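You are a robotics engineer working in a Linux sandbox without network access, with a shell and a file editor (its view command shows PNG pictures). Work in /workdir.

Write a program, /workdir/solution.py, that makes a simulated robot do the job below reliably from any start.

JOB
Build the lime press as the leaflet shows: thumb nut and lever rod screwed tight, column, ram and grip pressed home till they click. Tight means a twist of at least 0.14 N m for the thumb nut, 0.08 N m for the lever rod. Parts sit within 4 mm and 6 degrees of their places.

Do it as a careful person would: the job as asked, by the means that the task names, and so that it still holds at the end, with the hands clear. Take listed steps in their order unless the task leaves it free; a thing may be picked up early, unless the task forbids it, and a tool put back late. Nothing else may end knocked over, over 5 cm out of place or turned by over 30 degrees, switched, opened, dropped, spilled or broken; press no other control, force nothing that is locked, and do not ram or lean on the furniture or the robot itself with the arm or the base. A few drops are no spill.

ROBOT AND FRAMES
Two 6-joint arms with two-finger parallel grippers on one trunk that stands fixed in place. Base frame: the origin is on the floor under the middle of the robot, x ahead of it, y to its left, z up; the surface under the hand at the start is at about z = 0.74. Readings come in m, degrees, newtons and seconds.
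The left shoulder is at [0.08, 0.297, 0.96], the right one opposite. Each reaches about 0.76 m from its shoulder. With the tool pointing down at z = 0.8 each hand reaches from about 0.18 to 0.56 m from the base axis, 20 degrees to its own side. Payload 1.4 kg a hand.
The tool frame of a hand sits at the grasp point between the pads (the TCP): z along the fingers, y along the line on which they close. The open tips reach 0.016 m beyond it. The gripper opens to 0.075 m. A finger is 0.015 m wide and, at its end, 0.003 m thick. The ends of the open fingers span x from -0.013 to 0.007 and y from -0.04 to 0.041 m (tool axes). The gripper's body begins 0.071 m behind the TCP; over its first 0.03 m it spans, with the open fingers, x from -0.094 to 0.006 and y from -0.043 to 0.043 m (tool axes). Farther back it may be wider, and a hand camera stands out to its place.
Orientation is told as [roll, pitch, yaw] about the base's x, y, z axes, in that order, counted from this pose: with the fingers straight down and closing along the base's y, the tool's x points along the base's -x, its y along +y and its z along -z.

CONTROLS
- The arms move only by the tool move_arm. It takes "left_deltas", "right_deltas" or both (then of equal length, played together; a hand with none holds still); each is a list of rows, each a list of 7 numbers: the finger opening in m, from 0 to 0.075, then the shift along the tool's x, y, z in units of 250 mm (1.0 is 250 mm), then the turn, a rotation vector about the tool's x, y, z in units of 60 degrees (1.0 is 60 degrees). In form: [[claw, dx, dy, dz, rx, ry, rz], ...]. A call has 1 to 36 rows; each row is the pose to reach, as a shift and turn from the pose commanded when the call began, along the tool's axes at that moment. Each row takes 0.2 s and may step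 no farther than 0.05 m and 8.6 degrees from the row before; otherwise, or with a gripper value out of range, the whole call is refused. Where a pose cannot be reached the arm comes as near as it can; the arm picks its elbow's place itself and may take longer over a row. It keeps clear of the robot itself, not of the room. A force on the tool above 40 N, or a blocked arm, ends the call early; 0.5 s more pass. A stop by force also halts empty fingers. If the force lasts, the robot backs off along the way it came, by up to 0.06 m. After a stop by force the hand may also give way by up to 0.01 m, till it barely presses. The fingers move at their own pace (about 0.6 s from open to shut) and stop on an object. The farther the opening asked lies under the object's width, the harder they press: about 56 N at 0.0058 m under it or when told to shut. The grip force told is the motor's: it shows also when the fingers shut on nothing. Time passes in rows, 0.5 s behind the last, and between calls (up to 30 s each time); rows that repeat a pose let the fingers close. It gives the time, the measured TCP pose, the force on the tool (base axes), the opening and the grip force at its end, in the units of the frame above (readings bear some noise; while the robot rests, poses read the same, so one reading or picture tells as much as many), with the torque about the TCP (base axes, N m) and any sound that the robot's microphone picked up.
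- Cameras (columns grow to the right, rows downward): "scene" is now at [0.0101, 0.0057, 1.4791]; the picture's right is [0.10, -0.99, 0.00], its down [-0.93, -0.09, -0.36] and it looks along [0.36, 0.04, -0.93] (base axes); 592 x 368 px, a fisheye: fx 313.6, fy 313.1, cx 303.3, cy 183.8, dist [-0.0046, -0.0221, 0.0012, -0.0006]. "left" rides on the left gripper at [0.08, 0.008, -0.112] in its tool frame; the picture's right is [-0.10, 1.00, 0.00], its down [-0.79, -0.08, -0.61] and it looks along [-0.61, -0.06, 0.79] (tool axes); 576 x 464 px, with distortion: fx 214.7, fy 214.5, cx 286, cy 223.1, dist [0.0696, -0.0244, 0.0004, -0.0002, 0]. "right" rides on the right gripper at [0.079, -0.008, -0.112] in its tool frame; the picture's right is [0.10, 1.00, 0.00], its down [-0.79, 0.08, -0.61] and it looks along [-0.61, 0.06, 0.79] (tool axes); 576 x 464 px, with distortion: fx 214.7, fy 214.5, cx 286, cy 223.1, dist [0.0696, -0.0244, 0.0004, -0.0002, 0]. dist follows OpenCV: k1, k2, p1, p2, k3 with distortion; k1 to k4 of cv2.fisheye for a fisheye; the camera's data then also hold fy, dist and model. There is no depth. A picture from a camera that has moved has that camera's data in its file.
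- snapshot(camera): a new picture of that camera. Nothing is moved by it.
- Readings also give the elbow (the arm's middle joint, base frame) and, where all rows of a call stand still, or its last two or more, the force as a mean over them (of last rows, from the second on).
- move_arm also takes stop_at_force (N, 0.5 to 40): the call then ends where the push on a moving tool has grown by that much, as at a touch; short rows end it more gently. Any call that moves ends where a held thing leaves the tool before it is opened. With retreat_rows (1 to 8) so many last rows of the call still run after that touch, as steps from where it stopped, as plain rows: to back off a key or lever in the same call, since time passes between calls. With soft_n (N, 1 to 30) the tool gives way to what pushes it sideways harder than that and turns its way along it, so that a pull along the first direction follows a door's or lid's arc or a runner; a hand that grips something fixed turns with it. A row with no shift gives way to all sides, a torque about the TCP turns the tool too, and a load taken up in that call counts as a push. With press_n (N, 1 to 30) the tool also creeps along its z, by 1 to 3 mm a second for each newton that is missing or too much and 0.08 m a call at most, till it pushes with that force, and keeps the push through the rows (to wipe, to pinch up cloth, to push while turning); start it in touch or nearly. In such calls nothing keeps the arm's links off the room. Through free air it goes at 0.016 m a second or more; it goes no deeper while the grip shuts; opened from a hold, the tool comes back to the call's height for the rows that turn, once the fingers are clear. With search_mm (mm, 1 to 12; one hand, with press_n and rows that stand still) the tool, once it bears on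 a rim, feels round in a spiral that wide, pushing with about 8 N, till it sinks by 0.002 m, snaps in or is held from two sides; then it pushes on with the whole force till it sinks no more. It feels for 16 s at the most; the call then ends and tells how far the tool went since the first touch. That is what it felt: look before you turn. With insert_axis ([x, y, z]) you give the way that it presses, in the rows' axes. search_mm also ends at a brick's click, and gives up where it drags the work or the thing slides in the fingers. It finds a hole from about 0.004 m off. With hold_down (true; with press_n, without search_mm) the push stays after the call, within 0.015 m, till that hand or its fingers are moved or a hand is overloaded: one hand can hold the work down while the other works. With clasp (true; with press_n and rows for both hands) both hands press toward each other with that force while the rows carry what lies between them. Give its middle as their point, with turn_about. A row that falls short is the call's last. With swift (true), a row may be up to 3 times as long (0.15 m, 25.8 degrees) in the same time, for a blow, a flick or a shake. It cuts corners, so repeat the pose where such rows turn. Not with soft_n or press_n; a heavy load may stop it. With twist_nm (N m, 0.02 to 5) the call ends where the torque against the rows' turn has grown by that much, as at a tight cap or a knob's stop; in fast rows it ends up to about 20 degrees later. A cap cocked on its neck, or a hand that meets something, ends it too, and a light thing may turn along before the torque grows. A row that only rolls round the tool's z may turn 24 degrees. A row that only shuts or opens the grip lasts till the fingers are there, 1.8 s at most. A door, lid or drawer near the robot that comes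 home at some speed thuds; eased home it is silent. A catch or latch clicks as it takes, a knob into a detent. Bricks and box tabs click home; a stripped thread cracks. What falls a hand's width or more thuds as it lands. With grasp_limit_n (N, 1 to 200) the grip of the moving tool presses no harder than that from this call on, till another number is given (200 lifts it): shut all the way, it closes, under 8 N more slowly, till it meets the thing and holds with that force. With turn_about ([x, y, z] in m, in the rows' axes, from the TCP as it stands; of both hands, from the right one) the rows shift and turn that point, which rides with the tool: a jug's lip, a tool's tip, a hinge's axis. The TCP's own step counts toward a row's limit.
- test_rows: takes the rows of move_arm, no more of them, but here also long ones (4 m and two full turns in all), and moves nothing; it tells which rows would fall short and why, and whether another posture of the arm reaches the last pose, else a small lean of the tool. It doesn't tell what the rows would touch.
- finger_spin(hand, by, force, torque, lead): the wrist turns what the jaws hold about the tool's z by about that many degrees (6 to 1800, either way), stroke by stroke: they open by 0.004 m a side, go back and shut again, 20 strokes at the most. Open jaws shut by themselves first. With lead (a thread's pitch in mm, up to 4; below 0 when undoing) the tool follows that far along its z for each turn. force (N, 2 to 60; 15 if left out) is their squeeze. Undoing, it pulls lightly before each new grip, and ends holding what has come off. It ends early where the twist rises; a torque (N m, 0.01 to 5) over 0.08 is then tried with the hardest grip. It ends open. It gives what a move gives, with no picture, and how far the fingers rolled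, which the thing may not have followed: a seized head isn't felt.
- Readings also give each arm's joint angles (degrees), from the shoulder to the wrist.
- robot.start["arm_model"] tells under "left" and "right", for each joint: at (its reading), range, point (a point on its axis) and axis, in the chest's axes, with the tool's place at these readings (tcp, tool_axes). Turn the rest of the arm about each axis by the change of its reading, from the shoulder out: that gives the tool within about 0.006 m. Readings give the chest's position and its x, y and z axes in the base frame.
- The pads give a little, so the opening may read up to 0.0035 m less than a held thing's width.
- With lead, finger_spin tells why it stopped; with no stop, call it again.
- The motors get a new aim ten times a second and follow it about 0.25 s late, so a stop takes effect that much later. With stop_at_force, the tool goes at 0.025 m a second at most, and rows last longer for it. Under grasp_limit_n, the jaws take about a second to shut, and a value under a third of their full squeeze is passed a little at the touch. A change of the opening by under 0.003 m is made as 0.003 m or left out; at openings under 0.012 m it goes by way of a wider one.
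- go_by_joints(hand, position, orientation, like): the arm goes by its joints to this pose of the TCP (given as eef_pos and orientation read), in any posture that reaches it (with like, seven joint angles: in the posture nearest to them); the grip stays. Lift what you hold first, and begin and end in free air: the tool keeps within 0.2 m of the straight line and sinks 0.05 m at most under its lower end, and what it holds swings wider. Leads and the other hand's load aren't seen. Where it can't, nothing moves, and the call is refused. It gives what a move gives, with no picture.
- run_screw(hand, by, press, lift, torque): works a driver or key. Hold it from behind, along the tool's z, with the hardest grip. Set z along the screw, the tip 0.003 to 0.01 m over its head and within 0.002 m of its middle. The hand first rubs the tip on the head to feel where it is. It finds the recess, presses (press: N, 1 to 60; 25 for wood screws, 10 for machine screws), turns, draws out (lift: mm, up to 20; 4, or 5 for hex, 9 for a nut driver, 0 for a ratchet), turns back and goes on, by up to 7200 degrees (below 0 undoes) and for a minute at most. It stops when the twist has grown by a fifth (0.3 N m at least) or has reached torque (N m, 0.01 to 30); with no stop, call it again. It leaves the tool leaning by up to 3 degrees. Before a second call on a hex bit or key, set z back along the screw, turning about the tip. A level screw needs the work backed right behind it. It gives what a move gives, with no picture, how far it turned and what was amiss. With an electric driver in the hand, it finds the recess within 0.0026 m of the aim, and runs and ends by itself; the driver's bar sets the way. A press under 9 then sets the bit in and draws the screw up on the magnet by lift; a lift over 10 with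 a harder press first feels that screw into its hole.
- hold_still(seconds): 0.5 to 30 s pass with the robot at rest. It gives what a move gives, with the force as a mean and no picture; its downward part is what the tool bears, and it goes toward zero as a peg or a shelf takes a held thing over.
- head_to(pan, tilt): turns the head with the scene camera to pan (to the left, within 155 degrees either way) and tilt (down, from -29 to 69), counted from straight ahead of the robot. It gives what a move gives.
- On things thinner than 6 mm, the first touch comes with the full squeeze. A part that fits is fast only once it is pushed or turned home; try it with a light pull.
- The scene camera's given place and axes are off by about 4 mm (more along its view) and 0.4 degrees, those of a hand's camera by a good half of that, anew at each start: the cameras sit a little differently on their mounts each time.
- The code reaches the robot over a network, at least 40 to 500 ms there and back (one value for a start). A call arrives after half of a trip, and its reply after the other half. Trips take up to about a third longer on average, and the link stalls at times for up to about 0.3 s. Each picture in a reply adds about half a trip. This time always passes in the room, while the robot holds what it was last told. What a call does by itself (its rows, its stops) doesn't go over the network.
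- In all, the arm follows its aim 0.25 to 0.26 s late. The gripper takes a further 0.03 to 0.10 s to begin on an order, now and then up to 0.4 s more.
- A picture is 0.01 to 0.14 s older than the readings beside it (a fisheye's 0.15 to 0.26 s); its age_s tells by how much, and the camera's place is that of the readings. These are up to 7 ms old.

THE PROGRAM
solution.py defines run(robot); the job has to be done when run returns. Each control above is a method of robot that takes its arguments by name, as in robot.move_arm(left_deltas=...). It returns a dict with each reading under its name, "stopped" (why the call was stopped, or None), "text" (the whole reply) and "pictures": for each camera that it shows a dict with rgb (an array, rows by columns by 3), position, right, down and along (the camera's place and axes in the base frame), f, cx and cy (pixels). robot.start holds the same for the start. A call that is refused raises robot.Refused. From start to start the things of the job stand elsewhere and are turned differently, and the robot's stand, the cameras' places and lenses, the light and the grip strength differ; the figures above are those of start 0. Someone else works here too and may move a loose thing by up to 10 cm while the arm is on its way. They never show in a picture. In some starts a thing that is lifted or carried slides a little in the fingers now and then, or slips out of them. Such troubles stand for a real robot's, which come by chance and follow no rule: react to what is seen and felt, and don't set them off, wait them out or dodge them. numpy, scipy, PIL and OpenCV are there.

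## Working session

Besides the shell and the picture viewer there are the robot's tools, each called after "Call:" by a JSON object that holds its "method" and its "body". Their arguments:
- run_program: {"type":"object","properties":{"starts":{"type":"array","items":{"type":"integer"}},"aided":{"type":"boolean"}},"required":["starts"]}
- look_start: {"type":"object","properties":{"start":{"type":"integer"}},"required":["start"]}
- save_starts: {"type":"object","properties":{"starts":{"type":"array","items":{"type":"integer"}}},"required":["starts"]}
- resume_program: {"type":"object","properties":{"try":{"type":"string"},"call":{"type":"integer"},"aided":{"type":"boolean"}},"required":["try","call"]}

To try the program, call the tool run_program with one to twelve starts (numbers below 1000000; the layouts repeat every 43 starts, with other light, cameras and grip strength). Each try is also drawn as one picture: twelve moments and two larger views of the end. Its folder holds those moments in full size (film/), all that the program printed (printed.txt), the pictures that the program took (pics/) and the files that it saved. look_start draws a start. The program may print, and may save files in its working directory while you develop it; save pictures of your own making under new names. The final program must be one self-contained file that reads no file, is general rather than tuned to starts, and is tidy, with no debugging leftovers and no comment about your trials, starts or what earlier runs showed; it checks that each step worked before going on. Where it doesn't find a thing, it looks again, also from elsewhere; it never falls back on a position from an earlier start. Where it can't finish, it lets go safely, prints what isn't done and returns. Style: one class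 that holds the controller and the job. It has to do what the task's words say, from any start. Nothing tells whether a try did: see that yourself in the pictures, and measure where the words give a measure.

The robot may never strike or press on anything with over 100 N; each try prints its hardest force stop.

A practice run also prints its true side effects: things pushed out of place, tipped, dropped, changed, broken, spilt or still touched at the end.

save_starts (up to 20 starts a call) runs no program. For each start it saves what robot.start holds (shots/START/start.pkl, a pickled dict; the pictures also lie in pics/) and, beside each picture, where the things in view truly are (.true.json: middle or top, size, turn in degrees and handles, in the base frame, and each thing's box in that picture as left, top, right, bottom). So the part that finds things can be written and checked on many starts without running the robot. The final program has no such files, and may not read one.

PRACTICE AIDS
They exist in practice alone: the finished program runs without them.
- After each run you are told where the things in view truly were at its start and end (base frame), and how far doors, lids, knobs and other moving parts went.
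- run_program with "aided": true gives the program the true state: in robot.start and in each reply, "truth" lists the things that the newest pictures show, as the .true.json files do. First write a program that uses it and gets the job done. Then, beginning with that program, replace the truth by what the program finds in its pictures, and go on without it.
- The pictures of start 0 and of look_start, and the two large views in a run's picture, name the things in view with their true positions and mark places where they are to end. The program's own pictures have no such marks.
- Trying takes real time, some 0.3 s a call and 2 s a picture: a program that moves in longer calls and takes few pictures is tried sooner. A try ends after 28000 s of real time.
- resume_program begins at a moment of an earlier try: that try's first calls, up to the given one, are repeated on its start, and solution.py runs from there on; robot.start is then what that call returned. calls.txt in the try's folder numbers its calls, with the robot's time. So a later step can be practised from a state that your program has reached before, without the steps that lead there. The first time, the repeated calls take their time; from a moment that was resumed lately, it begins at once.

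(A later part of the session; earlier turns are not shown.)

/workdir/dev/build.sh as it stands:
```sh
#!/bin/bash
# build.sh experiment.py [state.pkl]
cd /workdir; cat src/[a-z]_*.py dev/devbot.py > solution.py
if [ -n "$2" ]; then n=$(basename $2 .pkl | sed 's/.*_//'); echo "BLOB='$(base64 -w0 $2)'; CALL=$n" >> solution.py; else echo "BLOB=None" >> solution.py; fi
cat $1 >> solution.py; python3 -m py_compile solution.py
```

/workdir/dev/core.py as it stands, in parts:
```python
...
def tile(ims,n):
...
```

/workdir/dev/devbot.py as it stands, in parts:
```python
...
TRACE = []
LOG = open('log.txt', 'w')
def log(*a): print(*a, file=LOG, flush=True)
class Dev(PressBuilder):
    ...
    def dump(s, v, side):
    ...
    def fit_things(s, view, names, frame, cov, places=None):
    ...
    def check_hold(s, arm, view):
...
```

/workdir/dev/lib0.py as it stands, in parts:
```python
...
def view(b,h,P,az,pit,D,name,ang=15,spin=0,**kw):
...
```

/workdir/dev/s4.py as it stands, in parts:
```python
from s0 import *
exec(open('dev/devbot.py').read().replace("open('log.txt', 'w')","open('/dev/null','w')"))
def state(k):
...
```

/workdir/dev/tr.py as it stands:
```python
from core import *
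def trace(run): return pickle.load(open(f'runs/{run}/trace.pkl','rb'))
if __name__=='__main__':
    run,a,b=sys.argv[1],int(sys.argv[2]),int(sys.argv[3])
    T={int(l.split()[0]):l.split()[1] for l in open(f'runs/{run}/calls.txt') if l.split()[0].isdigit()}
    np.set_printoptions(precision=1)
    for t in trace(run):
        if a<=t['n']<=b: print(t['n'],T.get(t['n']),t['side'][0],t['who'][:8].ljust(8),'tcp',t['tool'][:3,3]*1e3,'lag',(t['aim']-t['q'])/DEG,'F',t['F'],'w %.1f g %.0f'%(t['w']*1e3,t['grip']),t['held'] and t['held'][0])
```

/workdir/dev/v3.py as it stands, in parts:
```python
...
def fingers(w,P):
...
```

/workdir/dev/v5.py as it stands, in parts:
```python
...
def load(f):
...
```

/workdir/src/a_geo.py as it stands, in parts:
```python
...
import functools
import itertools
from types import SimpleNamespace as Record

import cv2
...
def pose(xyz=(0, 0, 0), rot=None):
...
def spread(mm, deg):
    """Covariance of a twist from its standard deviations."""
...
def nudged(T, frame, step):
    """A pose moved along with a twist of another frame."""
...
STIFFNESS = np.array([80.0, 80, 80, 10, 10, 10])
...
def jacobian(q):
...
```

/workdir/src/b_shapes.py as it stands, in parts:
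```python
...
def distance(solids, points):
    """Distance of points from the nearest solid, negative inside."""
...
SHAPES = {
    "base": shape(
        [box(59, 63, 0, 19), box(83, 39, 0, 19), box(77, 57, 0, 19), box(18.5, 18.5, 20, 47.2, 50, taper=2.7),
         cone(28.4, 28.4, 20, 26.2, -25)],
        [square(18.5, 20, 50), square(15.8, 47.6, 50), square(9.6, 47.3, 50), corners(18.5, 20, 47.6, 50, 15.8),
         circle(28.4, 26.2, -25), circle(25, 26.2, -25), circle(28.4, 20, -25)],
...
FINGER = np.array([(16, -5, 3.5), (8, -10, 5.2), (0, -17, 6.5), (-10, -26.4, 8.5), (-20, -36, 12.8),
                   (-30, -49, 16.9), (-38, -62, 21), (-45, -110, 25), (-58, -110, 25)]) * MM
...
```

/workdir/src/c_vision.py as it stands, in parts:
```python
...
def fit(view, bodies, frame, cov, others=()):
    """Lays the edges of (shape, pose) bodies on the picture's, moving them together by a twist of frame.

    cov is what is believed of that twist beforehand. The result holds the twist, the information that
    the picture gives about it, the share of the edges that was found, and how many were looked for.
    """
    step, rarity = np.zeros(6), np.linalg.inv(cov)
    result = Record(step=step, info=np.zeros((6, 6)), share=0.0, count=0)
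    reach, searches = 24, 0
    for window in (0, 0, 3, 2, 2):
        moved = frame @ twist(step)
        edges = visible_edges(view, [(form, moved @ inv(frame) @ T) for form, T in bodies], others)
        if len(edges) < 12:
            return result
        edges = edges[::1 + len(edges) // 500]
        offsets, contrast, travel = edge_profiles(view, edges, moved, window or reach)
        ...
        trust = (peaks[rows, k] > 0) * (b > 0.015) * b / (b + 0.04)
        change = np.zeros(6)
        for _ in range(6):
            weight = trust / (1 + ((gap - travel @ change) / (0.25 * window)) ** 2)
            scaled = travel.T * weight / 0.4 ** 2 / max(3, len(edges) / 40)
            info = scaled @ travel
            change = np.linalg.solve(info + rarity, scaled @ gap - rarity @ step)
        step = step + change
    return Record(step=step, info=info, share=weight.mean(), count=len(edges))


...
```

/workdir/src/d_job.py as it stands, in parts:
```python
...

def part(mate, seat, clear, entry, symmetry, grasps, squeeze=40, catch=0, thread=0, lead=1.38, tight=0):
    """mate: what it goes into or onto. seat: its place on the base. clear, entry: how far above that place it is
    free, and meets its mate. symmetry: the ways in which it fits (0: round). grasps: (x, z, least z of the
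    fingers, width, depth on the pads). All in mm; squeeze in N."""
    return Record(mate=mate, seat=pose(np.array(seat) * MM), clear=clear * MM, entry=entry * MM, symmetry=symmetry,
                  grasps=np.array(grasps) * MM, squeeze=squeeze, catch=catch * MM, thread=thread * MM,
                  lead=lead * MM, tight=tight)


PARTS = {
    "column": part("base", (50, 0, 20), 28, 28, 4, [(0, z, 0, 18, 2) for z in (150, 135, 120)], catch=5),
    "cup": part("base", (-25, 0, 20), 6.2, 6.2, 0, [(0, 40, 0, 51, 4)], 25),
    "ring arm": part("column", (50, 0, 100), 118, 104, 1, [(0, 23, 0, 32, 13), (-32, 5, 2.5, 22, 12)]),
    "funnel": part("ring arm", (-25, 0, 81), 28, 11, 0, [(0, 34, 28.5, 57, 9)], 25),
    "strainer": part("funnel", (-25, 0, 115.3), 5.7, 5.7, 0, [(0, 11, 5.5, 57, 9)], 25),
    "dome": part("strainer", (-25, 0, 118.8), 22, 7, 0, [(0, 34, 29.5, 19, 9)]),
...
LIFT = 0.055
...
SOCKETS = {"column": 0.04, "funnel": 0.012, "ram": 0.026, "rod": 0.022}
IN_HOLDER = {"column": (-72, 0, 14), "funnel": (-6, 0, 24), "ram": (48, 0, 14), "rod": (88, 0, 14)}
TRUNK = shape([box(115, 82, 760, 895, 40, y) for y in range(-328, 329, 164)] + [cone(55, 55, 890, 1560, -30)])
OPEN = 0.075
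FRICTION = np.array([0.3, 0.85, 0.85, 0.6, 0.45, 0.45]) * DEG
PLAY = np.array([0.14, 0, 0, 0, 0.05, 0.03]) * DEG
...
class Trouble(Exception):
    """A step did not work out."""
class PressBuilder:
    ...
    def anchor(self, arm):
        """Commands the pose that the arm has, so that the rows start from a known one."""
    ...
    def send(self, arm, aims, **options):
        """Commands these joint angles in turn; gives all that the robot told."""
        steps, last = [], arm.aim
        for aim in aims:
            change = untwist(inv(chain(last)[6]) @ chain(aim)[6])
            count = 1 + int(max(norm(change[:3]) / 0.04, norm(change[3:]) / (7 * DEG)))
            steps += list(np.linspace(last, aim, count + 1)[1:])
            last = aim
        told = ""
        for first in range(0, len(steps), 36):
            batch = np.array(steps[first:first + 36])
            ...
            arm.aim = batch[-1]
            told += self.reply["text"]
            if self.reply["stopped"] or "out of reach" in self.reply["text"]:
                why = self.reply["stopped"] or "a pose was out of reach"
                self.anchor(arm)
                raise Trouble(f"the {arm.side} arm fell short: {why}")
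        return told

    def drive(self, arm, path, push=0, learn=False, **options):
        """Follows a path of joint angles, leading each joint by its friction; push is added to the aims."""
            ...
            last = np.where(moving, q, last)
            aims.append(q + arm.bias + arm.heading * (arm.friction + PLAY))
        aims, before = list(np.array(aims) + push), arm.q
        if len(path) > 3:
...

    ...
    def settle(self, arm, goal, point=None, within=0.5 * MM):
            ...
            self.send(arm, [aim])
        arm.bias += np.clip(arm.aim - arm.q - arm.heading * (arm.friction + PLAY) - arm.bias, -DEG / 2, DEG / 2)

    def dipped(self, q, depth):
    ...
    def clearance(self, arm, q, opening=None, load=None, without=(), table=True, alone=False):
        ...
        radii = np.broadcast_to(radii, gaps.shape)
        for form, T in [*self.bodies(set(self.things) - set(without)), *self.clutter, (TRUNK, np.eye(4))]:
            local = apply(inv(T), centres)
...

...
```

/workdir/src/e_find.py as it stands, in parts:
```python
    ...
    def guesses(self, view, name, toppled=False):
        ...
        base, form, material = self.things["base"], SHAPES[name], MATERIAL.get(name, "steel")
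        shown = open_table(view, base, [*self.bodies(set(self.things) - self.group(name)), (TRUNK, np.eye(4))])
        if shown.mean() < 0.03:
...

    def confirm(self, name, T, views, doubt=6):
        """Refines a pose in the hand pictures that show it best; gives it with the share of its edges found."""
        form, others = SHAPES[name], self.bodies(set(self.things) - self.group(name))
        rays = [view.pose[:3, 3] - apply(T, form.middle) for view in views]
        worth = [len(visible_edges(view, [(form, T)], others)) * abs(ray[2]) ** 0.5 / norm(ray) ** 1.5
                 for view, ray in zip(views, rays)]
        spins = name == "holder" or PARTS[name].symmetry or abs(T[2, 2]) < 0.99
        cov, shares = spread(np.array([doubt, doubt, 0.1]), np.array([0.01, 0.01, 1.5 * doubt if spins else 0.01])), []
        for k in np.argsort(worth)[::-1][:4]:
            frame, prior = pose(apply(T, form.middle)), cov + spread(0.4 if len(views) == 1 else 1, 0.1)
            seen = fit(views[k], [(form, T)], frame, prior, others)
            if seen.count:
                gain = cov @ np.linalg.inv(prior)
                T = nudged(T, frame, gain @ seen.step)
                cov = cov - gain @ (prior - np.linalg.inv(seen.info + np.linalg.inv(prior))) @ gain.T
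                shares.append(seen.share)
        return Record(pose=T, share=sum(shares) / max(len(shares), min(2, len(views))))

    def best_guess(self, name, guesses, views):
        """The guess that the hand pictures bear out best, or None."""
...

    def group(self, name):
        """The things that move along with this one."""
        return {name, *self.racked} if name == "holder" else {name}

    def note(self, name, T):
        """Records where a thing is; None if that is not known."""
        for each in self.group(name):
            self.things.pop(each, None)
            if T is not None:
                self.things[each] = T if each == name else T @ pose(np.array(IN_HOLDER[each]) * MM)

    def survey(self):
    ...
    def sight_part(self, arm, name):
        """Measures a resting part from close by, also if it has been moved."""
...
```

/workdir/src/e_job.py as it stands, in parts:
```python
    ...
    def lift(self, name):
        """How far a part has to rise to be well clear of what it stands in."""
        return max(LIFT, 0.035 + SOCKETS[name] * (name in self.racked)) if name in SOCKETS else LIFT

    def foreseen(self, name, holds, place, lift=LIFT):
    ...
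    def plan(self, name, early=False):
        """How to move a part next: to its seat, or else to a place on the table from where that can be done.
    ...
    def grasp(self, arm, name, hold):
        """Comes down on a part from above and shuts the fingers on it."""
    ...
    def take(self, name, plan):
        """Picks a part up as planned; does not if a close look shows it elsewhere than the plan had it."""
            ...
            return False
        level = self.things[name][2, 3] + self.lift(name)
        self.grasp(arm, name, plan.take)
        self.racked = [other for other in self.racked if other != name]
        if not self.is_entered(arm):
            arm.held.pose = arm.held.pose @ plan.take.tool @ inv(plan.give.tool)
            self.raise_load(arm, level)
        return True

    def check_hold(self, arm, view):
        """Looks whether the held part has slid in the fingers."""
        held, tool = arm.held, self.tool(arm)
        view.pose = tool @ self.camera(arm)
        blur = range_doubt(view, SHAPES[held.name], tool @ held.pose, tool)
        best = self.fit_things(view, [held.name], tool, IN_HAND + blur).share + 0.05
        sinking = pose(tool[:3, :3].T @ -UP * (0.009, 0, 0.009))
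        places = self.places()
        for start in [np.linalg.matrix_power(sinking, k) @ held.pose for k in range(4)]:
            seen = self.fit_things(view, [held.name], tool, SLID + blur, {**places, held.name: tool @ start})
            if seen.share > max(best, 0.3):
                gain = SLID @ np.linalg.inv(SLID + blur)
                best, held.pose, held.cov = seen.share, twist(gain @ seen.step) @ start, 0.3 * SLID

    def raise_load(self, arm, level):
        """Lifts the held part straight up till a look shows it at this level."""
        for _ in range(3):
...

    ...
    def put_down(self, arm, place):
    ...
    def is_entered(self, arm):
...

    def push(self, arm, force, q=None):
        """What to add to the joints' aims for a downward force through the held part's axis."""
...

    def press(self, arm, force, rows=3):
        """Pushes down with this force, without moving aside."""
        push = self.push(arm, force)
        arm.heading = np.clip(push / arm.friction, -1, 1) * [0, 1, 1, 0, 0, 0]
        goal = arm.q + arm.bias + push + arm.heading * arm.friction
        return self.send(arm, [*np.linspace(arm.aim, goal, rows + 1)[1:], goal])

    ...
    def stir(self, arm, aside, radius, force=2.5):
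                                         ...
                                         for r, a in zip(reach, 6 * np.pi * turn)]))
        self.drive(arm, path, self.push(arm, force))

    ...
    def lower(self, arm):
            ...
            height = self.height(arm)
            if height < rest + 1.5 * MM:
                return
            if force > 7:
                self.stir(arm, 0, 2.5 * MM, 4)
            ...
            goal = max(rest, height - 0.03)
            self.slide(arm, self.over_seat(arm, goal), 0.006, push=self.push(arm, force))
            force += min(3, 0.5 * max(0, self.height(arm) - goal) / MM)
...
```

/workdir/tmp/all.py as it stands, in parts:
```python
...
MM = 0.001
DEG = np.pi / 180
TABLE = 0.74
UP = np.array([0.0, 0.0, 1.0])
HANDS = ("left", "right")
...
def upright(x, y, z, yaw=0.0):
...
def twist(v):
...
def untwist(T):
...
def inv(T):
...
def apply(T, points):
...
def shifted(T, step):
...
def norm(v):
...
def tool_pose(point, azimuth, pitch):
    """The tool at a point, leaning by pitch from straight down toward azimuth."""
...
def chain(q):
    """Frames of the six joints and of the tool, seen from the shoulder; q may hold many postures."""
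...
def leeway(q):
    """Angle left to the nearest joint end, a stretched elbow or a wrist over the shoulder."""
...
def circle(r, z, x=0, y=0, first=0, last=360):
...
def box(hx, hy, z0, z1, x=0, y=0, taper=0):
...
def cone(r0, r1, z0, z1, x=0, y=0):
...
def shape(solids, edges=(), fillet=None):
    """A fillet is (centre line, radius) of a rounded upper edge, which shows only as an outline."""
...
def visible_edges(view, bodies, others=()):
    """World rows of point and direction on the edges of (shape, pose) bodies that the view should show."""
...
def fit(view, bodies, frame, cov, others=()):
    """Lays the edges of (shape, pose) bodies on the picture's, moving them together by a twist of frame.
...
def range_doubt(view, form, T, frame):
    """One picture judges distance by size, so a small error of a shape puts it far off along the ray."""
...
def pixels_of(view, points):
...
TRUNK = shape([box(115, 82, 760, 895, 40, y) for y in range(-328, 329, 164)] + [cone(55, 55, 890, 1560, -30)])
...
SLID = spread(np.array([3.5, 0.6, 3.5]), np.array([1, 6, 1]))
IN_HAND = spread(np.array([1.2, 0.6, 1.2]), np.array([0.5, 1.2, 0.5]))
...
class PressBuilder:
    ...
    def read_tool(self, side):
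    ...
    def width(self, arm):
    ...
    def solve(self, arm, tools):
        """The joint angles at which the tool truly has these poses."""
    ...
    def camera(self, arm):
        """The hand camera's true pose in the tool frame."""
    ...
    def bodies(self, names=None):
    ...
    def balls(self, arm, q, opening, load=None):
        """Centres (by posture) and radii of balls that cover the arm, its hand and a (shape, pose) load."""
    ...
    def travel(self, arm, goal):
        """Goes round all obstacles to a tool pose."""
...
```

```bash
cd /workdir; export OMP_NUM_THREADS=1 OPENBLAS_NUM_THREADS=1; cat > dev/off.py <<'E'
"""offline access to logged views with the state at their time"""
from v5 import *
import copy, collections, os
exec(open('/workdir/dev/devbot.py').read().replace("open('log.txt', 'w')","open('/dev/null','w')"))
def case(f):
    d=load(f); s=PressBuilder.__new__(PressBuilder); vars(s).update(d['state']); s.reply=d['widths']; d['s']=s; d['f']=f[5:-4]
    if d['side']!='scene': d['v'].arm=s.arms[d['side']]
    return d
def cases(pattern,why=''):
    for f in sorted(glob.glob(f'runs/{pattern}/v*.pkl')):
        d=pickle.load(open(f,'rb'))
        if why in d.get('why',''): yield case(f)
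def true_base(s):
    b=s.things['base']; return upright(round(b[0,3]/0.05+0.1)*0.05-0.005,round((b[1,3]-0.03)/0.05)*0.05+0.03,TABLE)
def err(d,n,T=None):
    s=d['s']; t=d['truth'].get(n)
    if t is None: return None
    T=s.places()[n] if T is None else T
    return (apply(inv(s.things['base'])@T,SHAPES[n].middle)-apply(inv(true_base(s)),t['centre']))*1e3
E
python3 - <<'E'
p='src/e_job.py'; s=open(p).read()
a=s.index('    def check_hold(self'); b=s.index('    def raise_load(self')
s=s[:a]+'''    def check_hold(self, arm, view):
        """Looks whether the held part has slid in the fingers."""
        held, tool, places = arm.held, self.tool(arm), self.places()
        form, view.pose = SHAPES[held.name], tool @ self.camera(arm)
        blur = range_doubt(view, form, tool @ held.pose, tool)
        usual = self.fit_things(view, [held.name], tool, IN_HAND + blur)
        best, sinking = (usual.share - 0.12) * usual.count, tool[:3, :3].T @ -UP * (1, 0, 1)
        for start in [shifted(held.pose, depth * sinking) for depth in np.arange(0, 0.05, 0.008)]:
            if not is_pinched(form, shifted(start, -4 * MM * sinking), self.width(arm)):
                break
            seen = self.fit_things(view, [held.name], tool, SLID + blur, {**places, held.name: tool @ start})
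            slid, worth = twist(SLID @ np.linalg.solve(SLID + blur, seen.step)) @ start, (seen.share - 0.2) * seen.count
            if worth > best and seen.share > 0.3 and is_pinched(form, slid, self.width(arm)):
                best, held.pose, held.cov = worth, slid, 0.3 * SLID

'''+s[b:]
open(p,'w').write(s)
p='src/b_shapes.py'; s=open(p).read()
s+='''

def is_pinched(form, T, opening):
    """Whether a shape at this pose in the tool frame still lies against the pads."""
    pad = [(x, opening / 2, z) for z in np.arange(-20, 19, 2) * MM
           for x in np.arange(np.interp(-z, -FINGER[:, 0], FINGER[:, 1]), 6.1 * MM, 2 * MM)]
    return distance(form.solids, apply(inv(T), pad)).min() < 2.5 * MM
'''
open(p,'w').write(s)
E
cat > dev/h1.py <<'E'
from off import *
rng=np.random.default_rng(int(sys.argv[2]) if len(sys.argv)>2 else 0); st=collections.defaultdict(lambda:[0,0,0,0])
for d in cases(sys.argv[1]):
    if d['side']=='scene': continue
    s=d['s']; arm=s.arms[d['side']]
    if not arm.held or not any(w in d['why'] for w in('raise_load','bring','sight_load')): continue
    n=arm.held.name; e=err(d,n)
    if e is None or norm(e)>7 or d['truth'][n]['tilt']>7: continue
    if st[n][0]>45 and rng.random()<0.8: continue
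    P,C=arm.held.pose,arm.held.cov; mid=SHAPES[n].middle
    s.check_hold(arm,d['v']); m=norm(apply(arm.held.pose,mid)-apply(P,mid))*1e3; st[n][0]+=1
    if arm.held.pose is not P: print('false',d['f'],d['why'],n,'%.1f'%m,e,err(d,n)); st[n][1]+=m>3
    if 'sight_load' in d['why']: continue
    k=rng.uniform(0.005,0.025); g=s.tool(arm)[:3,:3].T@-UP*(1,0,1)
    arm.held.pose=twist([0,0,0,0,rng.normal(0,4*DEG),0])@shifted(P,-k*g); arm.held.cov=C
    if not is_pinched(SHAPES[n],arm.held.pose,s.width(arm)): continue
    s.check_hold(arm,d['v']); m=norm(apply(arm.held.pose,mid)-apply(P,mid))*1e3; st[n][2]+=1
    if m>4.5: print('missed',d['f'],n,'%.0f -> %.1f'%(k*1e3,m)); st[n][3]+=1
print(dict(st))
E
time python3 dev/h1.py '024_*'
```

```text
missed 024_start2/v0181 funnel 7 -> 7.0
missed 024_start3/v0053 column 18 -> 7.1
false 024_start3/v0057 fit_in bring column 18.6 [-0.    2.18  1.15] [  8.75   2.27 -15.28]
missed 024_start3/v0057 column 15 -> 15.1
false 024_start3/v0061 sight_load pictures column 4.9 [-0.7   1.38  0.84] [ 3.42  1.38 -1.76]
missed 024_start3/v0200 funnel 7 -> 7.2
false 024_start5/v0057 fit_in bring column 4.9 [ 0.42 -0.13 -0.08] [ 4.46 -0.16 -2.79]
missed 024_start5/v0057 column 10 -> 7.0
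missed 024_start8/v0108 cup 6 -> 6.2
{'column': [21, np.int64(3), 15, 3], 'cup': [24, 0, 12, 1], 'ring arm': [22, 0, 16, 0], 'funnel': [65, 0, 17, 2], 'strainer': [16, 0, 10, 0]}
real	0m56.006s
user	0m54.946s
sys	0m0.827s
```

```bash
cd /workdir; export OMP_NUM_THREADS=1 OPENBLAS_NUM_THREADS=1; cat > dev/h2.py <<'E'
from off import *
ims=[]
for f in sys.argv[1:]:
    d=case(f'runs/{f}.pkl'); s=d['s']; arm=s.arms[d['side']]; n=arm.held.name; v=d['v']; T0=s.places()[n]
    o=s.fit_things
    def spy(*a):
        r=o(*a); print('   %.2f/%d'%(r.share,r.count),r.step*U); return r
    s.fit_things=spy; s.check_hold(arm,v); T1=s.places()[n]
    E=[visible_edges(v,[(SHAPES[n],T)],s.bodies()) for T in (T0,T1)]
    im=cv2.resize(np.ascontiguousarray(v.rgb[:330,130:450,::-1]),None,fx=2,fy=2,interpolation=cv2.INTER_CUBIC); im2=im.copy()
    for e,c in zip(E,((255,0,255),(0,255,255))):
        for p in (pixels_of(v,e[:,:3])-(130,0))*2+0.5: cv2.circle(im,tuple(np.round(p*8).astype(int)),6,c,-1,cv2.LINE_AA,3)
    ims+=[im2,im]
cv2.imwrite('tmp/a.png',tile(ims,2))
E
python3 dev/h2.py 024_start3/v0057
```

```text
   0.50/226 [-0.47 -0.02  1.61  0.06 -0.99  0.1 ]
   0.50/225 [-0.4  -0.03  1.55  0.18 -1.03  0.27]
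   0.50/225 [-4.71  0.   -5.17  0.19 -1.06  0.24]
   0.48/231 [-4.33  0.07 -6.34  0.29 -5.43 -0.  ]
   0.49/302 [-5.89  0.22 -7.81 -0.39 -3.83 -0.91]
   0.35/295 [ 4.25 -0.02 12.04 -0.41  2.25 -0.26]
   0.37/301 [ 2.74 -0.03  8.19 -0.41  0.15 -0.34]
   0.32/305 [ 2.42 -0.02 10.79 -0.29  3.04 -0.2 ]
```

View /workdir/tmp/a.png

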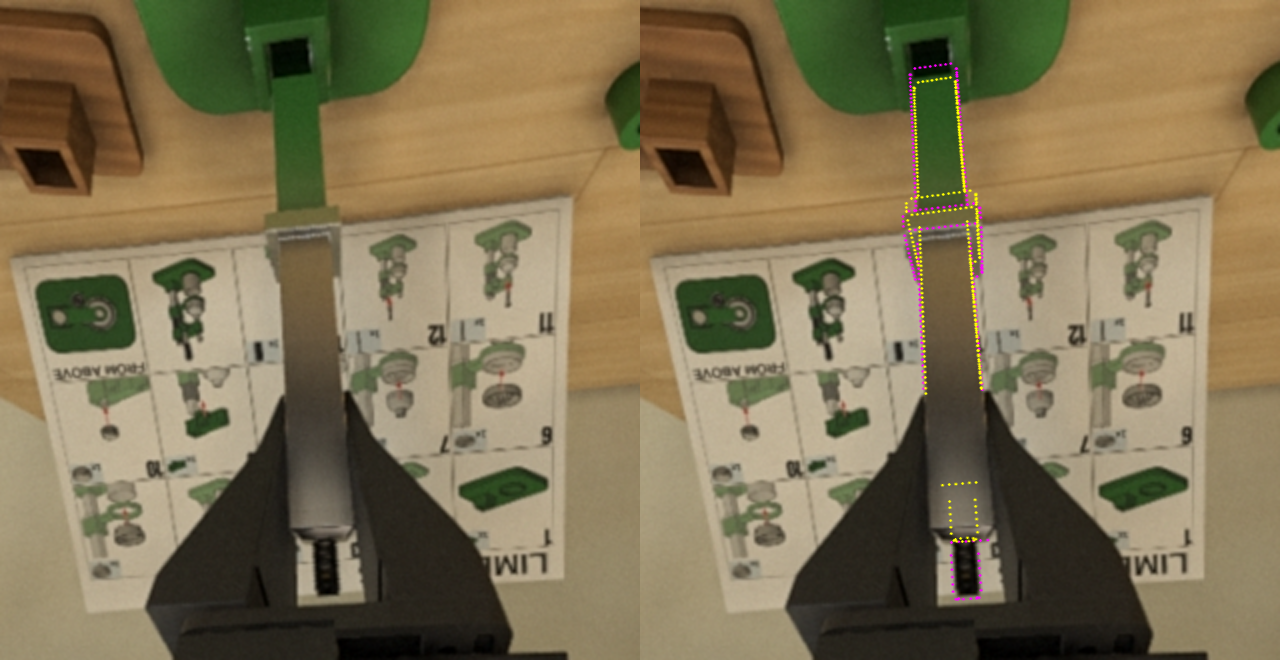

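```bash
cd /workdir; export OMP_NUM_THREADS=1 OPENBLAS_NUM_THREADS=1; python3 - <<'E'
p='src/c_vision.py'; s=open(p).read()
s=s.replace('''    the picture gives about it, the share of the edges that was found, and how many were looked for.
''','''    the picture gives about it, the share of the edges that was found (in all, and of those that lie
    across the vertical), and how many were looked for.
''')
s=s.replace('''info=np.zeros((6, 6)), share=0.0, count=0)''','''info=np.zeros((6, 6)), share=0.0, across=0.0, count=0)''')
s=s.replace('''    return Record(step=step, info=info, share=weight.mean(), count=len(edges))''','''    across = np.average(weight, weights=np.abs(travel[:, :3] @ frame[2, :3]))
    return Record(step=step, info=info, share=weight.mean(), across=across, count=len(edges))''')
open(p,'w').write(s)
p='src/e_job.py'; s=open(p).read()
a=s.index('        best, sinking = (usual'); b=s.index('    def raise_load(self')
s=s[:a]+'''        best, sinking = usual.share + usual.across + 0.13, tool[:3, :3].T @ -UP * (1, 0, 1)
        for start in [shifted(held.pose, depth * sinking) for depth in np.arange(0, 0.05, 0.008)]:
            if not is_pinched(form, shifted(start, -4 * MM * sinking), self.width(arm)):
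                break
            seen = self.fit_things(view, [held.name], tool, SLID + blur, {**places, held.name: tool @ start})
            slid = twist(SLID @ np.linalg.solve(SLID + blur, seen.step)) @ start
            worth = (seen.share + seen.across) * min(1, 1.3 * seen.count / max(usual.count, 1))
            if worth > max(best, 0.65) and is_pinched(form, slid, self.width(arm)):
                best, held.pose, held.cov = worth, slid, 0.3 * SLID

'''+s[b:]
open(p,'w').write(s)
E
sed -i "s/print('   %.2f\/%d'%(r.share,r.count)/print('   %.2f %.2f\/%d'%(r.share,r.across,r.count)/" dev/h2.py;  python3 dev/h1.py '024_*' > tmp/o1 & python3 dev/h1.py '024_*' 1 > tmp/o2; wait; cat tmp/o1 tmp/o2; python3 dev/h2.py 024_start3/v0057 024_start0/v0089
```

```text
false 024_start0/v0091 take raise_load cup 1.2 [0.87 0.51 0.4 ] [ 0.04  1.26 -0.03]
missed 024_start2/v0056 column 23 -> 8.0
missed 024_start2/v0181 funnel 7 -> 7.0
missed 024_start3/v0057 column 15 -> 15.1
missed 024_start3/v0200 funnel 7 -> 7.2
false 024_start8/v0072 take raise_load column 0.8 [-0.3   0.69  0.31] [-0.09  0.47 -0.46]
missed 024_start8/v0108 cup 6 -> 6.2
{'column': [21, np.int64(0), 15, 2], 'cup': [24, np.int64(0), 12, 1], 'ring arm': [22, 0, 16, 0], 'funnel': [65, 0, 17, 2], 'strainer': [16, 0, 10, 0]}
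false 024_start0/v0091 take raise_load cup 1.2 [0.87 0.51 0.4 ] [ 0.04  1.26 -0.03]
missed 024_start0/v0185 strainer 9 -> 6.7
missed 024_start1/v0096 cup 8 -> 8.2
missed 024_start1/v0129 ring arm 7 -> 6.9
missed 024_start1/v0197 funnel 6 -> 6.2
missed 024_start2/v0056 column 21 -> 6.7
missed 024_start2/v0091 cup 7 -> 6.9
missed 024_start2/v0149 ring arm 5 -> 5.2
missed 024_start3/v0057 column 5 -> 6.3
missed 024_start3/v0143 ring arm 10 -> 9.8
missed 024_start3/v0161 ring arm 6 -> 6.5
missed 024_start3/v0198 funnel 8 -> 8.3
missed 024_start5/v0243 strainer 8 -> 4.8
false 024_start8/v0072 take raise_load column 0.8 [-0.3   0.69  0.31] [-0.09  0.47 -0.46]
missed 024_start8/v0152 ring arm 24 -> 24.0
missed 024_start8/v0154 ring arm 25 -> 24.8
{'column': [21, np.int64(0), 15, 2], 'cup': [24, np.int64(0), 12, 2], 'ring arm': [22, 0, 16, 6], 'funnel': [51, 0, 15, 2], 'strainer': [16, 0, 10, 2]}
   0.50 0.52/226 [-0.47 -0.02  1.61  0.06 -0.99  0.1 ]
   0.50 0.52/225 [-0.4  -0.03  1.55  0.18 -1.03  0.27]
   0.50 0.51/225 [-4.71  0.   -5.17  0.19 -1.06  0.24]
   0.48 0.39/231 [-4.33  0.07 -6.34  0.29 -5.43 -0.  ]
   0.49 0.35/302 [-5.89  0.22 -7.81 -0.39 -3.83 -0.91]
   0.35 0.25/295 [ 4.25 -0.02 12.04 -0.41  2.25 -0.26]
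   0.37 0.21/301 [ 2.74 -0.03  8.19 -0.41  0.15 -0.34]
   0.32 0.29/305 [ 2.42 -0.02 10.79 -0.29  3.04 -0.2 ]
   0.24 0.16/109 [ 1.56 -0.26 -4.22  0.19  0.92 -0.13]
   0.27 0.22/127 [ 8.05  0.16 11.49  0.58  3.15 -0.41]
   0.26 0.21/128 [ 3.11  0.31  5.35  0.61  3.22 -0.47]
   0.51 0.72/158 [ 4.48  0.26 15.59 -0.05 -0.91  0.04]
   0.51 0.72/158 [ 0.02  0.22  8.99 -0.07 -0.9   0.04]
   0.51 0.73/158 [-4.44  0.2   2.4  -0.09 -0.9   0.04]
```

```bash
cd /workdir; export OMP_NUM_THREADS=1 OPENBLAS_NUM_THREADS=1; cat > tmp/t.py <<'E'
import sys; sys.path.insert(0,'dev')
from off import *
from tr import trace
d=case('runs/024_start3/v0085.pkl'); s=d['s']; arm=s.arms['right']
for t in trace('024_start3'):
    if t['n'] in (86,88):
        c,r=s.balls(arm,t['q'][None],0.071); g=distance(TRUNK.solids,c[0])-r; k=np.argsort(g)[:4]; print(t['n'],g[k],c[0][k],r[k])
        F=arm.shoulder@chain(t['q']); print(F[:,:3,3]); print(apply(F[6],arm.mount[:3,3]))
E
python3 tmp/t.py
```

```text
86 [0.02 0.02 0.02 0.02] [[0.18 0.06 0.87]
 [0.18 0.07 0.88]
 [0.18 0.08 0.88]
 [0.18 0.09 0.89]] [0.01 0.01 0.01 0.01]
[[ 0.06 -0.3   0.96]
 [ 0.07 -0.28  0.96]
 [ 0.12 -0.19  1.2 ]
 [ 0.2  -0.    1.05]
 [ 0.22  0.03  0.99]
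 [ 0.22  0.03  0.99]
 [ 0.22  0.1   0.83]]
[ 0.23 -0.04  0.88]
88 [0.02 0.02 0.02 0.02] [[0.18 0.06 0.86]
 [0.18 0.07 0.87]
 [0.18 0.08 0.88]
 [0.18 0.09 0.88]] [0.01 0.01 0.01 0.01]
[[ 0.06 -0.3   0.96]
 [ 0.07 -0.28  0.96]
 [ 0.12 -0.18  1.2 ]
 [ 0.21 -0.    1.05]
 [ 0.22  0.03  0.98]
 [ 0.22  0.03  0.98]
 [ 0.22  0.09  0.82]]
[ 0.23 -0.04  0.87]
```

```bash
cd /workdir; export OMP_NUM_THREADS=1 OPENBLAS_NUM_THREADS=1; python3 - <<'E'
p='src/d_job.py'; s=open(p).read()
s=s.replace('''TRUNK = shape([box(115, 82, 760, 895, 40, y) for y in range(-328, 329, 164)] + [cone(55, 55, 890, 1560, -30)])
''','''TRUNK, TRUNK_ROOM = (shape([box(115 + room, 82, 760, 895 + room, 40, y) for y in range(-328, 329, 164)]
                           + [cone(55 + room, 55 + room, 890, 1560, -30)]) for room in (0, 20))
''')
s=s.replace('''*self.clutter, (TRUNK, np.eye(4))]:''','''*self.clutter, (TRUNK_ROOM, np.eye(4))]:''')
s=s.replace('''def part(mate, seat, clear, entry, symmetry, grasps, squeeze=40, catch=0,''','''def part(mate, seat, clear, entry, symmetry, grasps, squeeze=40, weight=0.9, catch=0,''')
s=s.replace('''All in mm; squeeze in N."""''','''All in mm; squeeze and weight in N."""''')
s=s.replace('''squeeze=squeeze, catch=catch * MM, thread=thread * MM,
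                  lead=lead * MM, tight=tight)''','''squeeze=squeeze, weight=weight, catch=catch * MM,
                  thread=thread * MM, lead=lead * MM, tight=tight)''')
s=s.replace('''for z in (150, 135, 120)], catch=5)''','''for z in (150, 135, 120)], weight=1.8, catch=5)''')
s=s.replace('''[(0, 34, 28.5, 57, 9)], 25)''','''[(0, 34, 31.5, 57, 9)], 25)''')
s=s.replace('''[(0, 11, 5.5, 57, 9)], 25)''','''[(0, 11, 8, 57, 9)], 25)''')
s=s.replace('''            if self.reply["stopped"] or "out of reach" in self.reply["text"]:
                why = self.reply["stopped"] or "a pose was out of reach"
                self.anchor(arm)
                raise Trouble(f"the {arm.side} arm fell short: {why}")
''','''            why, text = self.reply["stopped"], self.reply["text"]
            if why or "out of reach" in text:
                self.anchor(arm)
                if why or any(float(short) > 0.003 for short in re.findall(r"short by ([\\d.]+) m", text)):
                    raise Trouble(f"the {arm.side} arm fell short: {why or 'a pose was out of reach'}")
''')
s=s.replace('''            aims.append(q + arm.bias + arm.heading * (arm.friction + PLAY))
''','''            aims.append(self.holding(arm, q) + arm.heading * (arm.friction + PLAY))
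''')
s=s.replace('''    def drive(self, arm, path''','''    def push(self, arm, force, q):
        """What to add to the joints' aims for a downward force through the held part's middle."""
        lever = chain(q)[6, :3, :3] @ apply(arm.held.pose, SHAPES[arm.held.name].middle)
        return jacobian(q).T @ np.r_[-force * UP, np.cross(lever, -force * UP)] / STIFFNESS

    def holding(self, arm, q):
        """The aim that would keep the arm and its load in this posture if the joints had no friction."""
        laden = arm.held and not arm.opening
        return q + arm.bias - (self.push(arm, PARTS[arm.held.name].weight, q) if laden else 0)

    def drive(self, arm, path''')
s=s.replace('''        arm.bias += np.clip(arm.aim - arm.q - arm.heading * (arm.friction + PLAY) - arm.bias, -DEG / 2, DEG / 2)
''','''        extra = arm.aim - self.holding(arm, arm.q) - arm.heading * (arm.friction + PLAY)
        arm.bias += np.clip(0.5 * extra, -DEG / 3, DEG / 3)
''')
open(p,'w').write(s)

p='src/a_geo.py'; s=open(p).read()
s=s.replace('import itertools\n','import itertools\nimport re\n')
open(p,'w').write(s)

p='src/e_job.py'; s=open(p).read()
a=s.index('    def push(self, arm, force, q=None)'); b=s.index('    def press(self')
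s=s[:a]+s[b:]
s=s.replace('''        push = self.push(arm, force)
''','''        push = self.push(arm, force, arm.q)
''')
s=s.replace("goal = arm.q + arm.bias + push + arm.heading * arm.friction","goal = self.holding(arm, arm.q) + push + arm.heading * arm.friction")
s=s.replace("self.drive(arm, path, self.push(arm, force))","self.drive(arm, path, self.push(arm, force, arm.q))")
s=s.replace("push=self.push(arm, force))","push=self.push(arm, force, arm.q))")
s=s.replace('''            if height < rest + 1.5 * MM:
                return
''','''            if height < rest + (1.5 if force < 5 else 4) * MM:
                return
''')
s=s.replace('''        level = self.things[name][2, 3] + self.lift(name)
        self.grasp(arm, name, plan.take)
        self.racked = [other for other in self.racked if other != name]
        if not self.is_entered(arm):
            arm.held.pose = arm.held.pose @ plan.take.tool @ inv(plan.give.tool)
            self.raise_load(arm, level)
        return True
''','''        source, lift = self.things[name], self.lift(name)
        self.grasp(arm, name, plan.take)
        self.racked = [other for other in self.racked if other != name]
        if self.is_entered(arm):
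            return True
        self.raise_load(arm, source[2, 3] + lift)
        if lift == LIFT and norm((plan.take.tool @ arm.held.pose)[:3, 3]) > 0.012:
            self.put_down(arm, source)
            return False
        arm.held.pose = arm.held.pose @ plan.take.tool @ inv(plan.give.tool)
        return True
''')
s=s.replace('''        return max(LIFT, 0.035 + SOCKETS[name] * (name in self.racked)) if name in SOCKETS else LIFT
''','''        return 0.045 + SOCKETS[name] if name in self.racked else LIFT
''')
open(p,'w').write(s)

p='src/e_find.py'; s=open(p).read()
a=s.index('    def confirm(self'); b=s.index('    def best_guess(self')
s=s[:a]+'''    def confirm(self, name, T, views, doubt=6):
        """Refines a pose in the hand pictures that show it best; gives it with the share of its edges found."""
        form, others = SHAPES[name], self.bodies(set(self.things) - set(self.group(name)))
        rays = [view.pose[:3, 3] - apply(T, form.middle) for view in views]
        worth = [len(visible_edges(view, [(form, T)], others)) * abs(ray[2]) ** 0.5 / norm(ray) ** 1.5
                 for view, ray in zip(views, rays)]
        spins = name == "holder" or PARTS[name].symmetry or abs(T[2, 2]) < 0.99
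        cov, shares = spread(np.array([doubt, doubt, 0.1]), np.array([0.01, 0.01, 1.5 * doubt if spins else 0.01])), []
        for k in np.argsort(worth)[::-1][:4]:
            frame, prior = pose(apply(T, form.middle)), cov + spread(0.4 if len(views) == 1 else 1, 0.1)
            seen = fit(views[k], [(SHAPES[each], T @ at) for each, at in self.group(name).items()], frame, prior, others)
            if seen.count:
                gain = cov @ np.linalg.inv(prior)
                T = nudged(T, frame, gain @ seen.step)
                cov = cov - gain @ (prior - np.linalg.inv(seen.info + np.linalg.inv(prior))) @ gain.T
                shares.append(seen.share)
        return Record(pose=T, share=sum(shares) / max(len(shares), min(2, len(views))))

'''+s[b:]
s=s.replace("set(self.things) - self.group(name)), (TRUNK","set(self.things) - set(self.group(name))), (TRUNK")
s=s.replace('''        """The things that move along with this one."""
        return {name, *self.racked} if name == "holder" else {name}
''','''        """The things that move along with this one, and their places on it."""
        racked = self.racked if name == "holder" else ()
        return {name: np.eye(4), **{each: pose(np.array(IN_HOLDER[each]) * MM) for each in racked}}
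''')
s=s.replace('''        for each in self.group(name):
            self.things.pop(each, None)
            if T is not None:
                self.things[each] = T if each == name else T @ pose(np.array(IN_HOLDER[each]) * MM)
''','''        for each, at in self.group(name).items():
            self.things.pop(each, None)
            if T is not None:
                self.things[each] = T @ at
''')
open(p,'w').write(s)
E
cat > dev/g1.py <<'E'
"""offline sight_part"""
from off import *
for d in cases(sys.argv[1],'sight_part'):
    s=d['s']; arm=s.arms[d['side']]; tool=s.tool(arm); s.look=lambda arm:d['v']
    n=min((k for k in s.things if k in PARTS and k not in s.built),key=lambda k:distance(SHAPES[k].solids,apply(inv(s.things[k]),tool[:3,3]-LIFT*UP)))
    e0=err(d,n)
    if e0 is None or norm(e0)>12: continue
    try: s.sight_part(arm,n); e=err(d,n)
    except Trouble: e=None
    if e is None or norm(e)>2: print(d['f'],n,e0,e)
E
python3 dev/g1.py '024_*' > tmp/o1 & python3 dev/p5.py 1 3 5 16 > tmp/o2; wait; cat tmp/o1 tmp/o2
```

```text
024_start0/v0114 ring arm [ 0.83  0.9  -0.  ] [ 0.77  2.35 -0.  ]
024_start0/v0178 strainer [-0.66  0.85  0.46] [-0.42  2.18  0.48]
024_start1/v0087 cup [-0.87 -0.8   0.02] [-2.82 -0.23  0.05]
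024_start1/v0123 ring arm [-1.01  1.55 -0.01] [-1.66  1.63 -0.05]
024_start1/v0349 strainer [-2.18  2.29  0.49] [-0.2   2.05  0.48]
024_start3/v0134 ring arm [-0.78  3.28 -0.01] [-0.18  3.19 -0.01]
024_start3/v0151 ring arm [-0.76  2.57  0.  ] [-0.34  4.48  0.  ]
024_start8/v0052 column [ 9.31 -4.21 -0.01] [ 0.5  -2.07 -0.78]
024_start8/v0254 strainer [-0.72  0.6   0.48] [0.82 3.18 0.44]
 1 l35/6  l-30/4 l35/3  l35/4  l25/5  l25/6  l25/5  l25/6  l35/5  r45/5  r45/4  l-120*3
 3 l35/6  l-30/3 l0*3   l25/5  l25/5  l25/6  --sleeve-- l15*4  r45/4  l35/5  l35/4  r55/4 
 5 r35/6  r35/6  l25*3  r25/5  l25/5  r25/6  l45/5  l0*4   r35/4  r35/5  r35/4  r-60/3
16 r25/6  l-30/4 l35/3  r25/5  l-30/3 r25/6  r35/5  l0*4   l-30*3 r35/5  r25/5  r55/4 
```

```bash
cd /workdir; cat > dev/x14.py <<'E'
def run(robot):
    s = PressBuilder(robot); rng = np.random.default_rng(1); out = []
    for arm in s.arms.values(): arm.calibration = np.zeros(21)
    while len(out) < 700:
        arm = s.arms[HANDS[rng.integers(2)]]
        T = tool_pose((rng.uniform(.17, .3), rng.uniform(-.45, .45), rng.uniform(.755, .83)), rng.uniform(-180, 180) * DEG, rng.uniform(-35, 60) * DEG)
        q = s.solve(arm, np.array([shifted(T, 0.08 * UP), T]))
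        if leeway(q).min() < 4 * DEG: continue
        w = rng.choice([0.04, 0.075]); c, r = s.balls(arm, q, w); g = (distance(TRUNK.solids, c) - r)
        if not 0.0 < g[1].min() < 0.05: continue
        here = s.read_tool(arm.side); high = shifted(T, (0.05, 0, 0.16))
        rows = [[float(w), *(untwist(inv(here) @ P) / np.repeat([0.25, 60 * DEG], 3)).tolist()] for P in (high, T)]
        try: text = robot.test_rows(**{arm.side + '_deltas': rows})['text']
        except robot.Refused as e: text = 'refused ' + str(e)
        out.append((arm.side, T, q[1], w, g[1], text))
    pickle.dump(out, open('tests.pkl', 'wb'))
E
dev/build.sh dev/x14.py
```

```text
(no output)
```

Call:
{"method": "run_program", "body": {"starts": [0], "aided": true}}

```text
start 0: the program ran to its end; ended at 270 s after 700 calls; force stops 0; side effects: none; picture: runs/025_start0/film.png
truly, at the start (base frame, m): juice cup middle [0.267, 0.058, 0.767], turned -174.0 degrees; ring arm middle [0.465, 0.171, 0.757], turned 47.0 degrees; funnel middle [0.46, -0.33, 0.784], turned -94.0 degrees; strainer cone middle [0.299, 0.305, 0.752], turned 76.0 degrees; pressing dome middle [0.222, -0.294, 0.76], turned 103.0 degrees; spacer sleeve middle [0.22, 0.182, 0.759], turned 22.0 degrees; gear head middle [0.452, 0.318, 0.756], turned -138.0 degrees; square column middle [0.464, -0.264, 0.853], turned -94.0 degrees; thumb nut middle [0.434, -0.185, 0.749], turned -33.0 degrees; ram middle [0.456, -0.384, 0.797], turned -94.0 degrees; lever rod middle [0.453, -0.424, 0.803], turned -94.0 degrees; lever grip middle [0.305, -0.304, 0.752], turned -88.0 degrees; parts holder middle [0.459, -0.336, 0.767], turned -94.0 degrees; crank middle [0.449, 0.518, 0.762], turned -82.0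 degrees; leaflet middle [0.681, 0.079, 0.873], turned -86.0 degrees; steel comb middle [0.549, 0.503, 0.781], turned -90.0 degrees
truly, at the end (base frame, m): juice cup middle [0.267, 0.058, 0.767], turned -174.0 degrees; ring arm middle [0.465, 0.171, 0.757], turned 47.0 degrees; funnel middle [0.46, -0.33, 0.784], turned -94.0 degrees; strainer cone middle [0.299, 0.305, 0.752], turned 76.0 degrees; pressing dome middle [0.222, -0.294, 0.76], turned 103.0 degrees; spacer sleeve middle [0.22, 0.182, 0.759], turned 22.0 degrees; gear head middle [0.452, 0.318, 0.756], turned -138.0 degrees; square column middle [0.464, -0.264, 0.853], turned -94.0 degrees; thumb nut middle [0.434, -0.185, 0.749], turned -33.0 degrees; ram middle [0.456, -0.384, 0.797], turned -94.0 degrees; lever rod middle [0.453, -0.424, 0.803], turned -94.0 degrees; lever grip middle [0.305, -0.304, 0.752], turned -88.0 degrees; parts holder middle [0.459, -0.336, 0.767], turned -94.0 degrees; crank middle [0.449, 0.518, 0.762], turned -82.0 degrees; leaflet middle [0.681, 0.079, 0.873], turned -86.0 degrees; steel comb middle [0.549, 0.503, 0.781], turned -90.0 degrees
```

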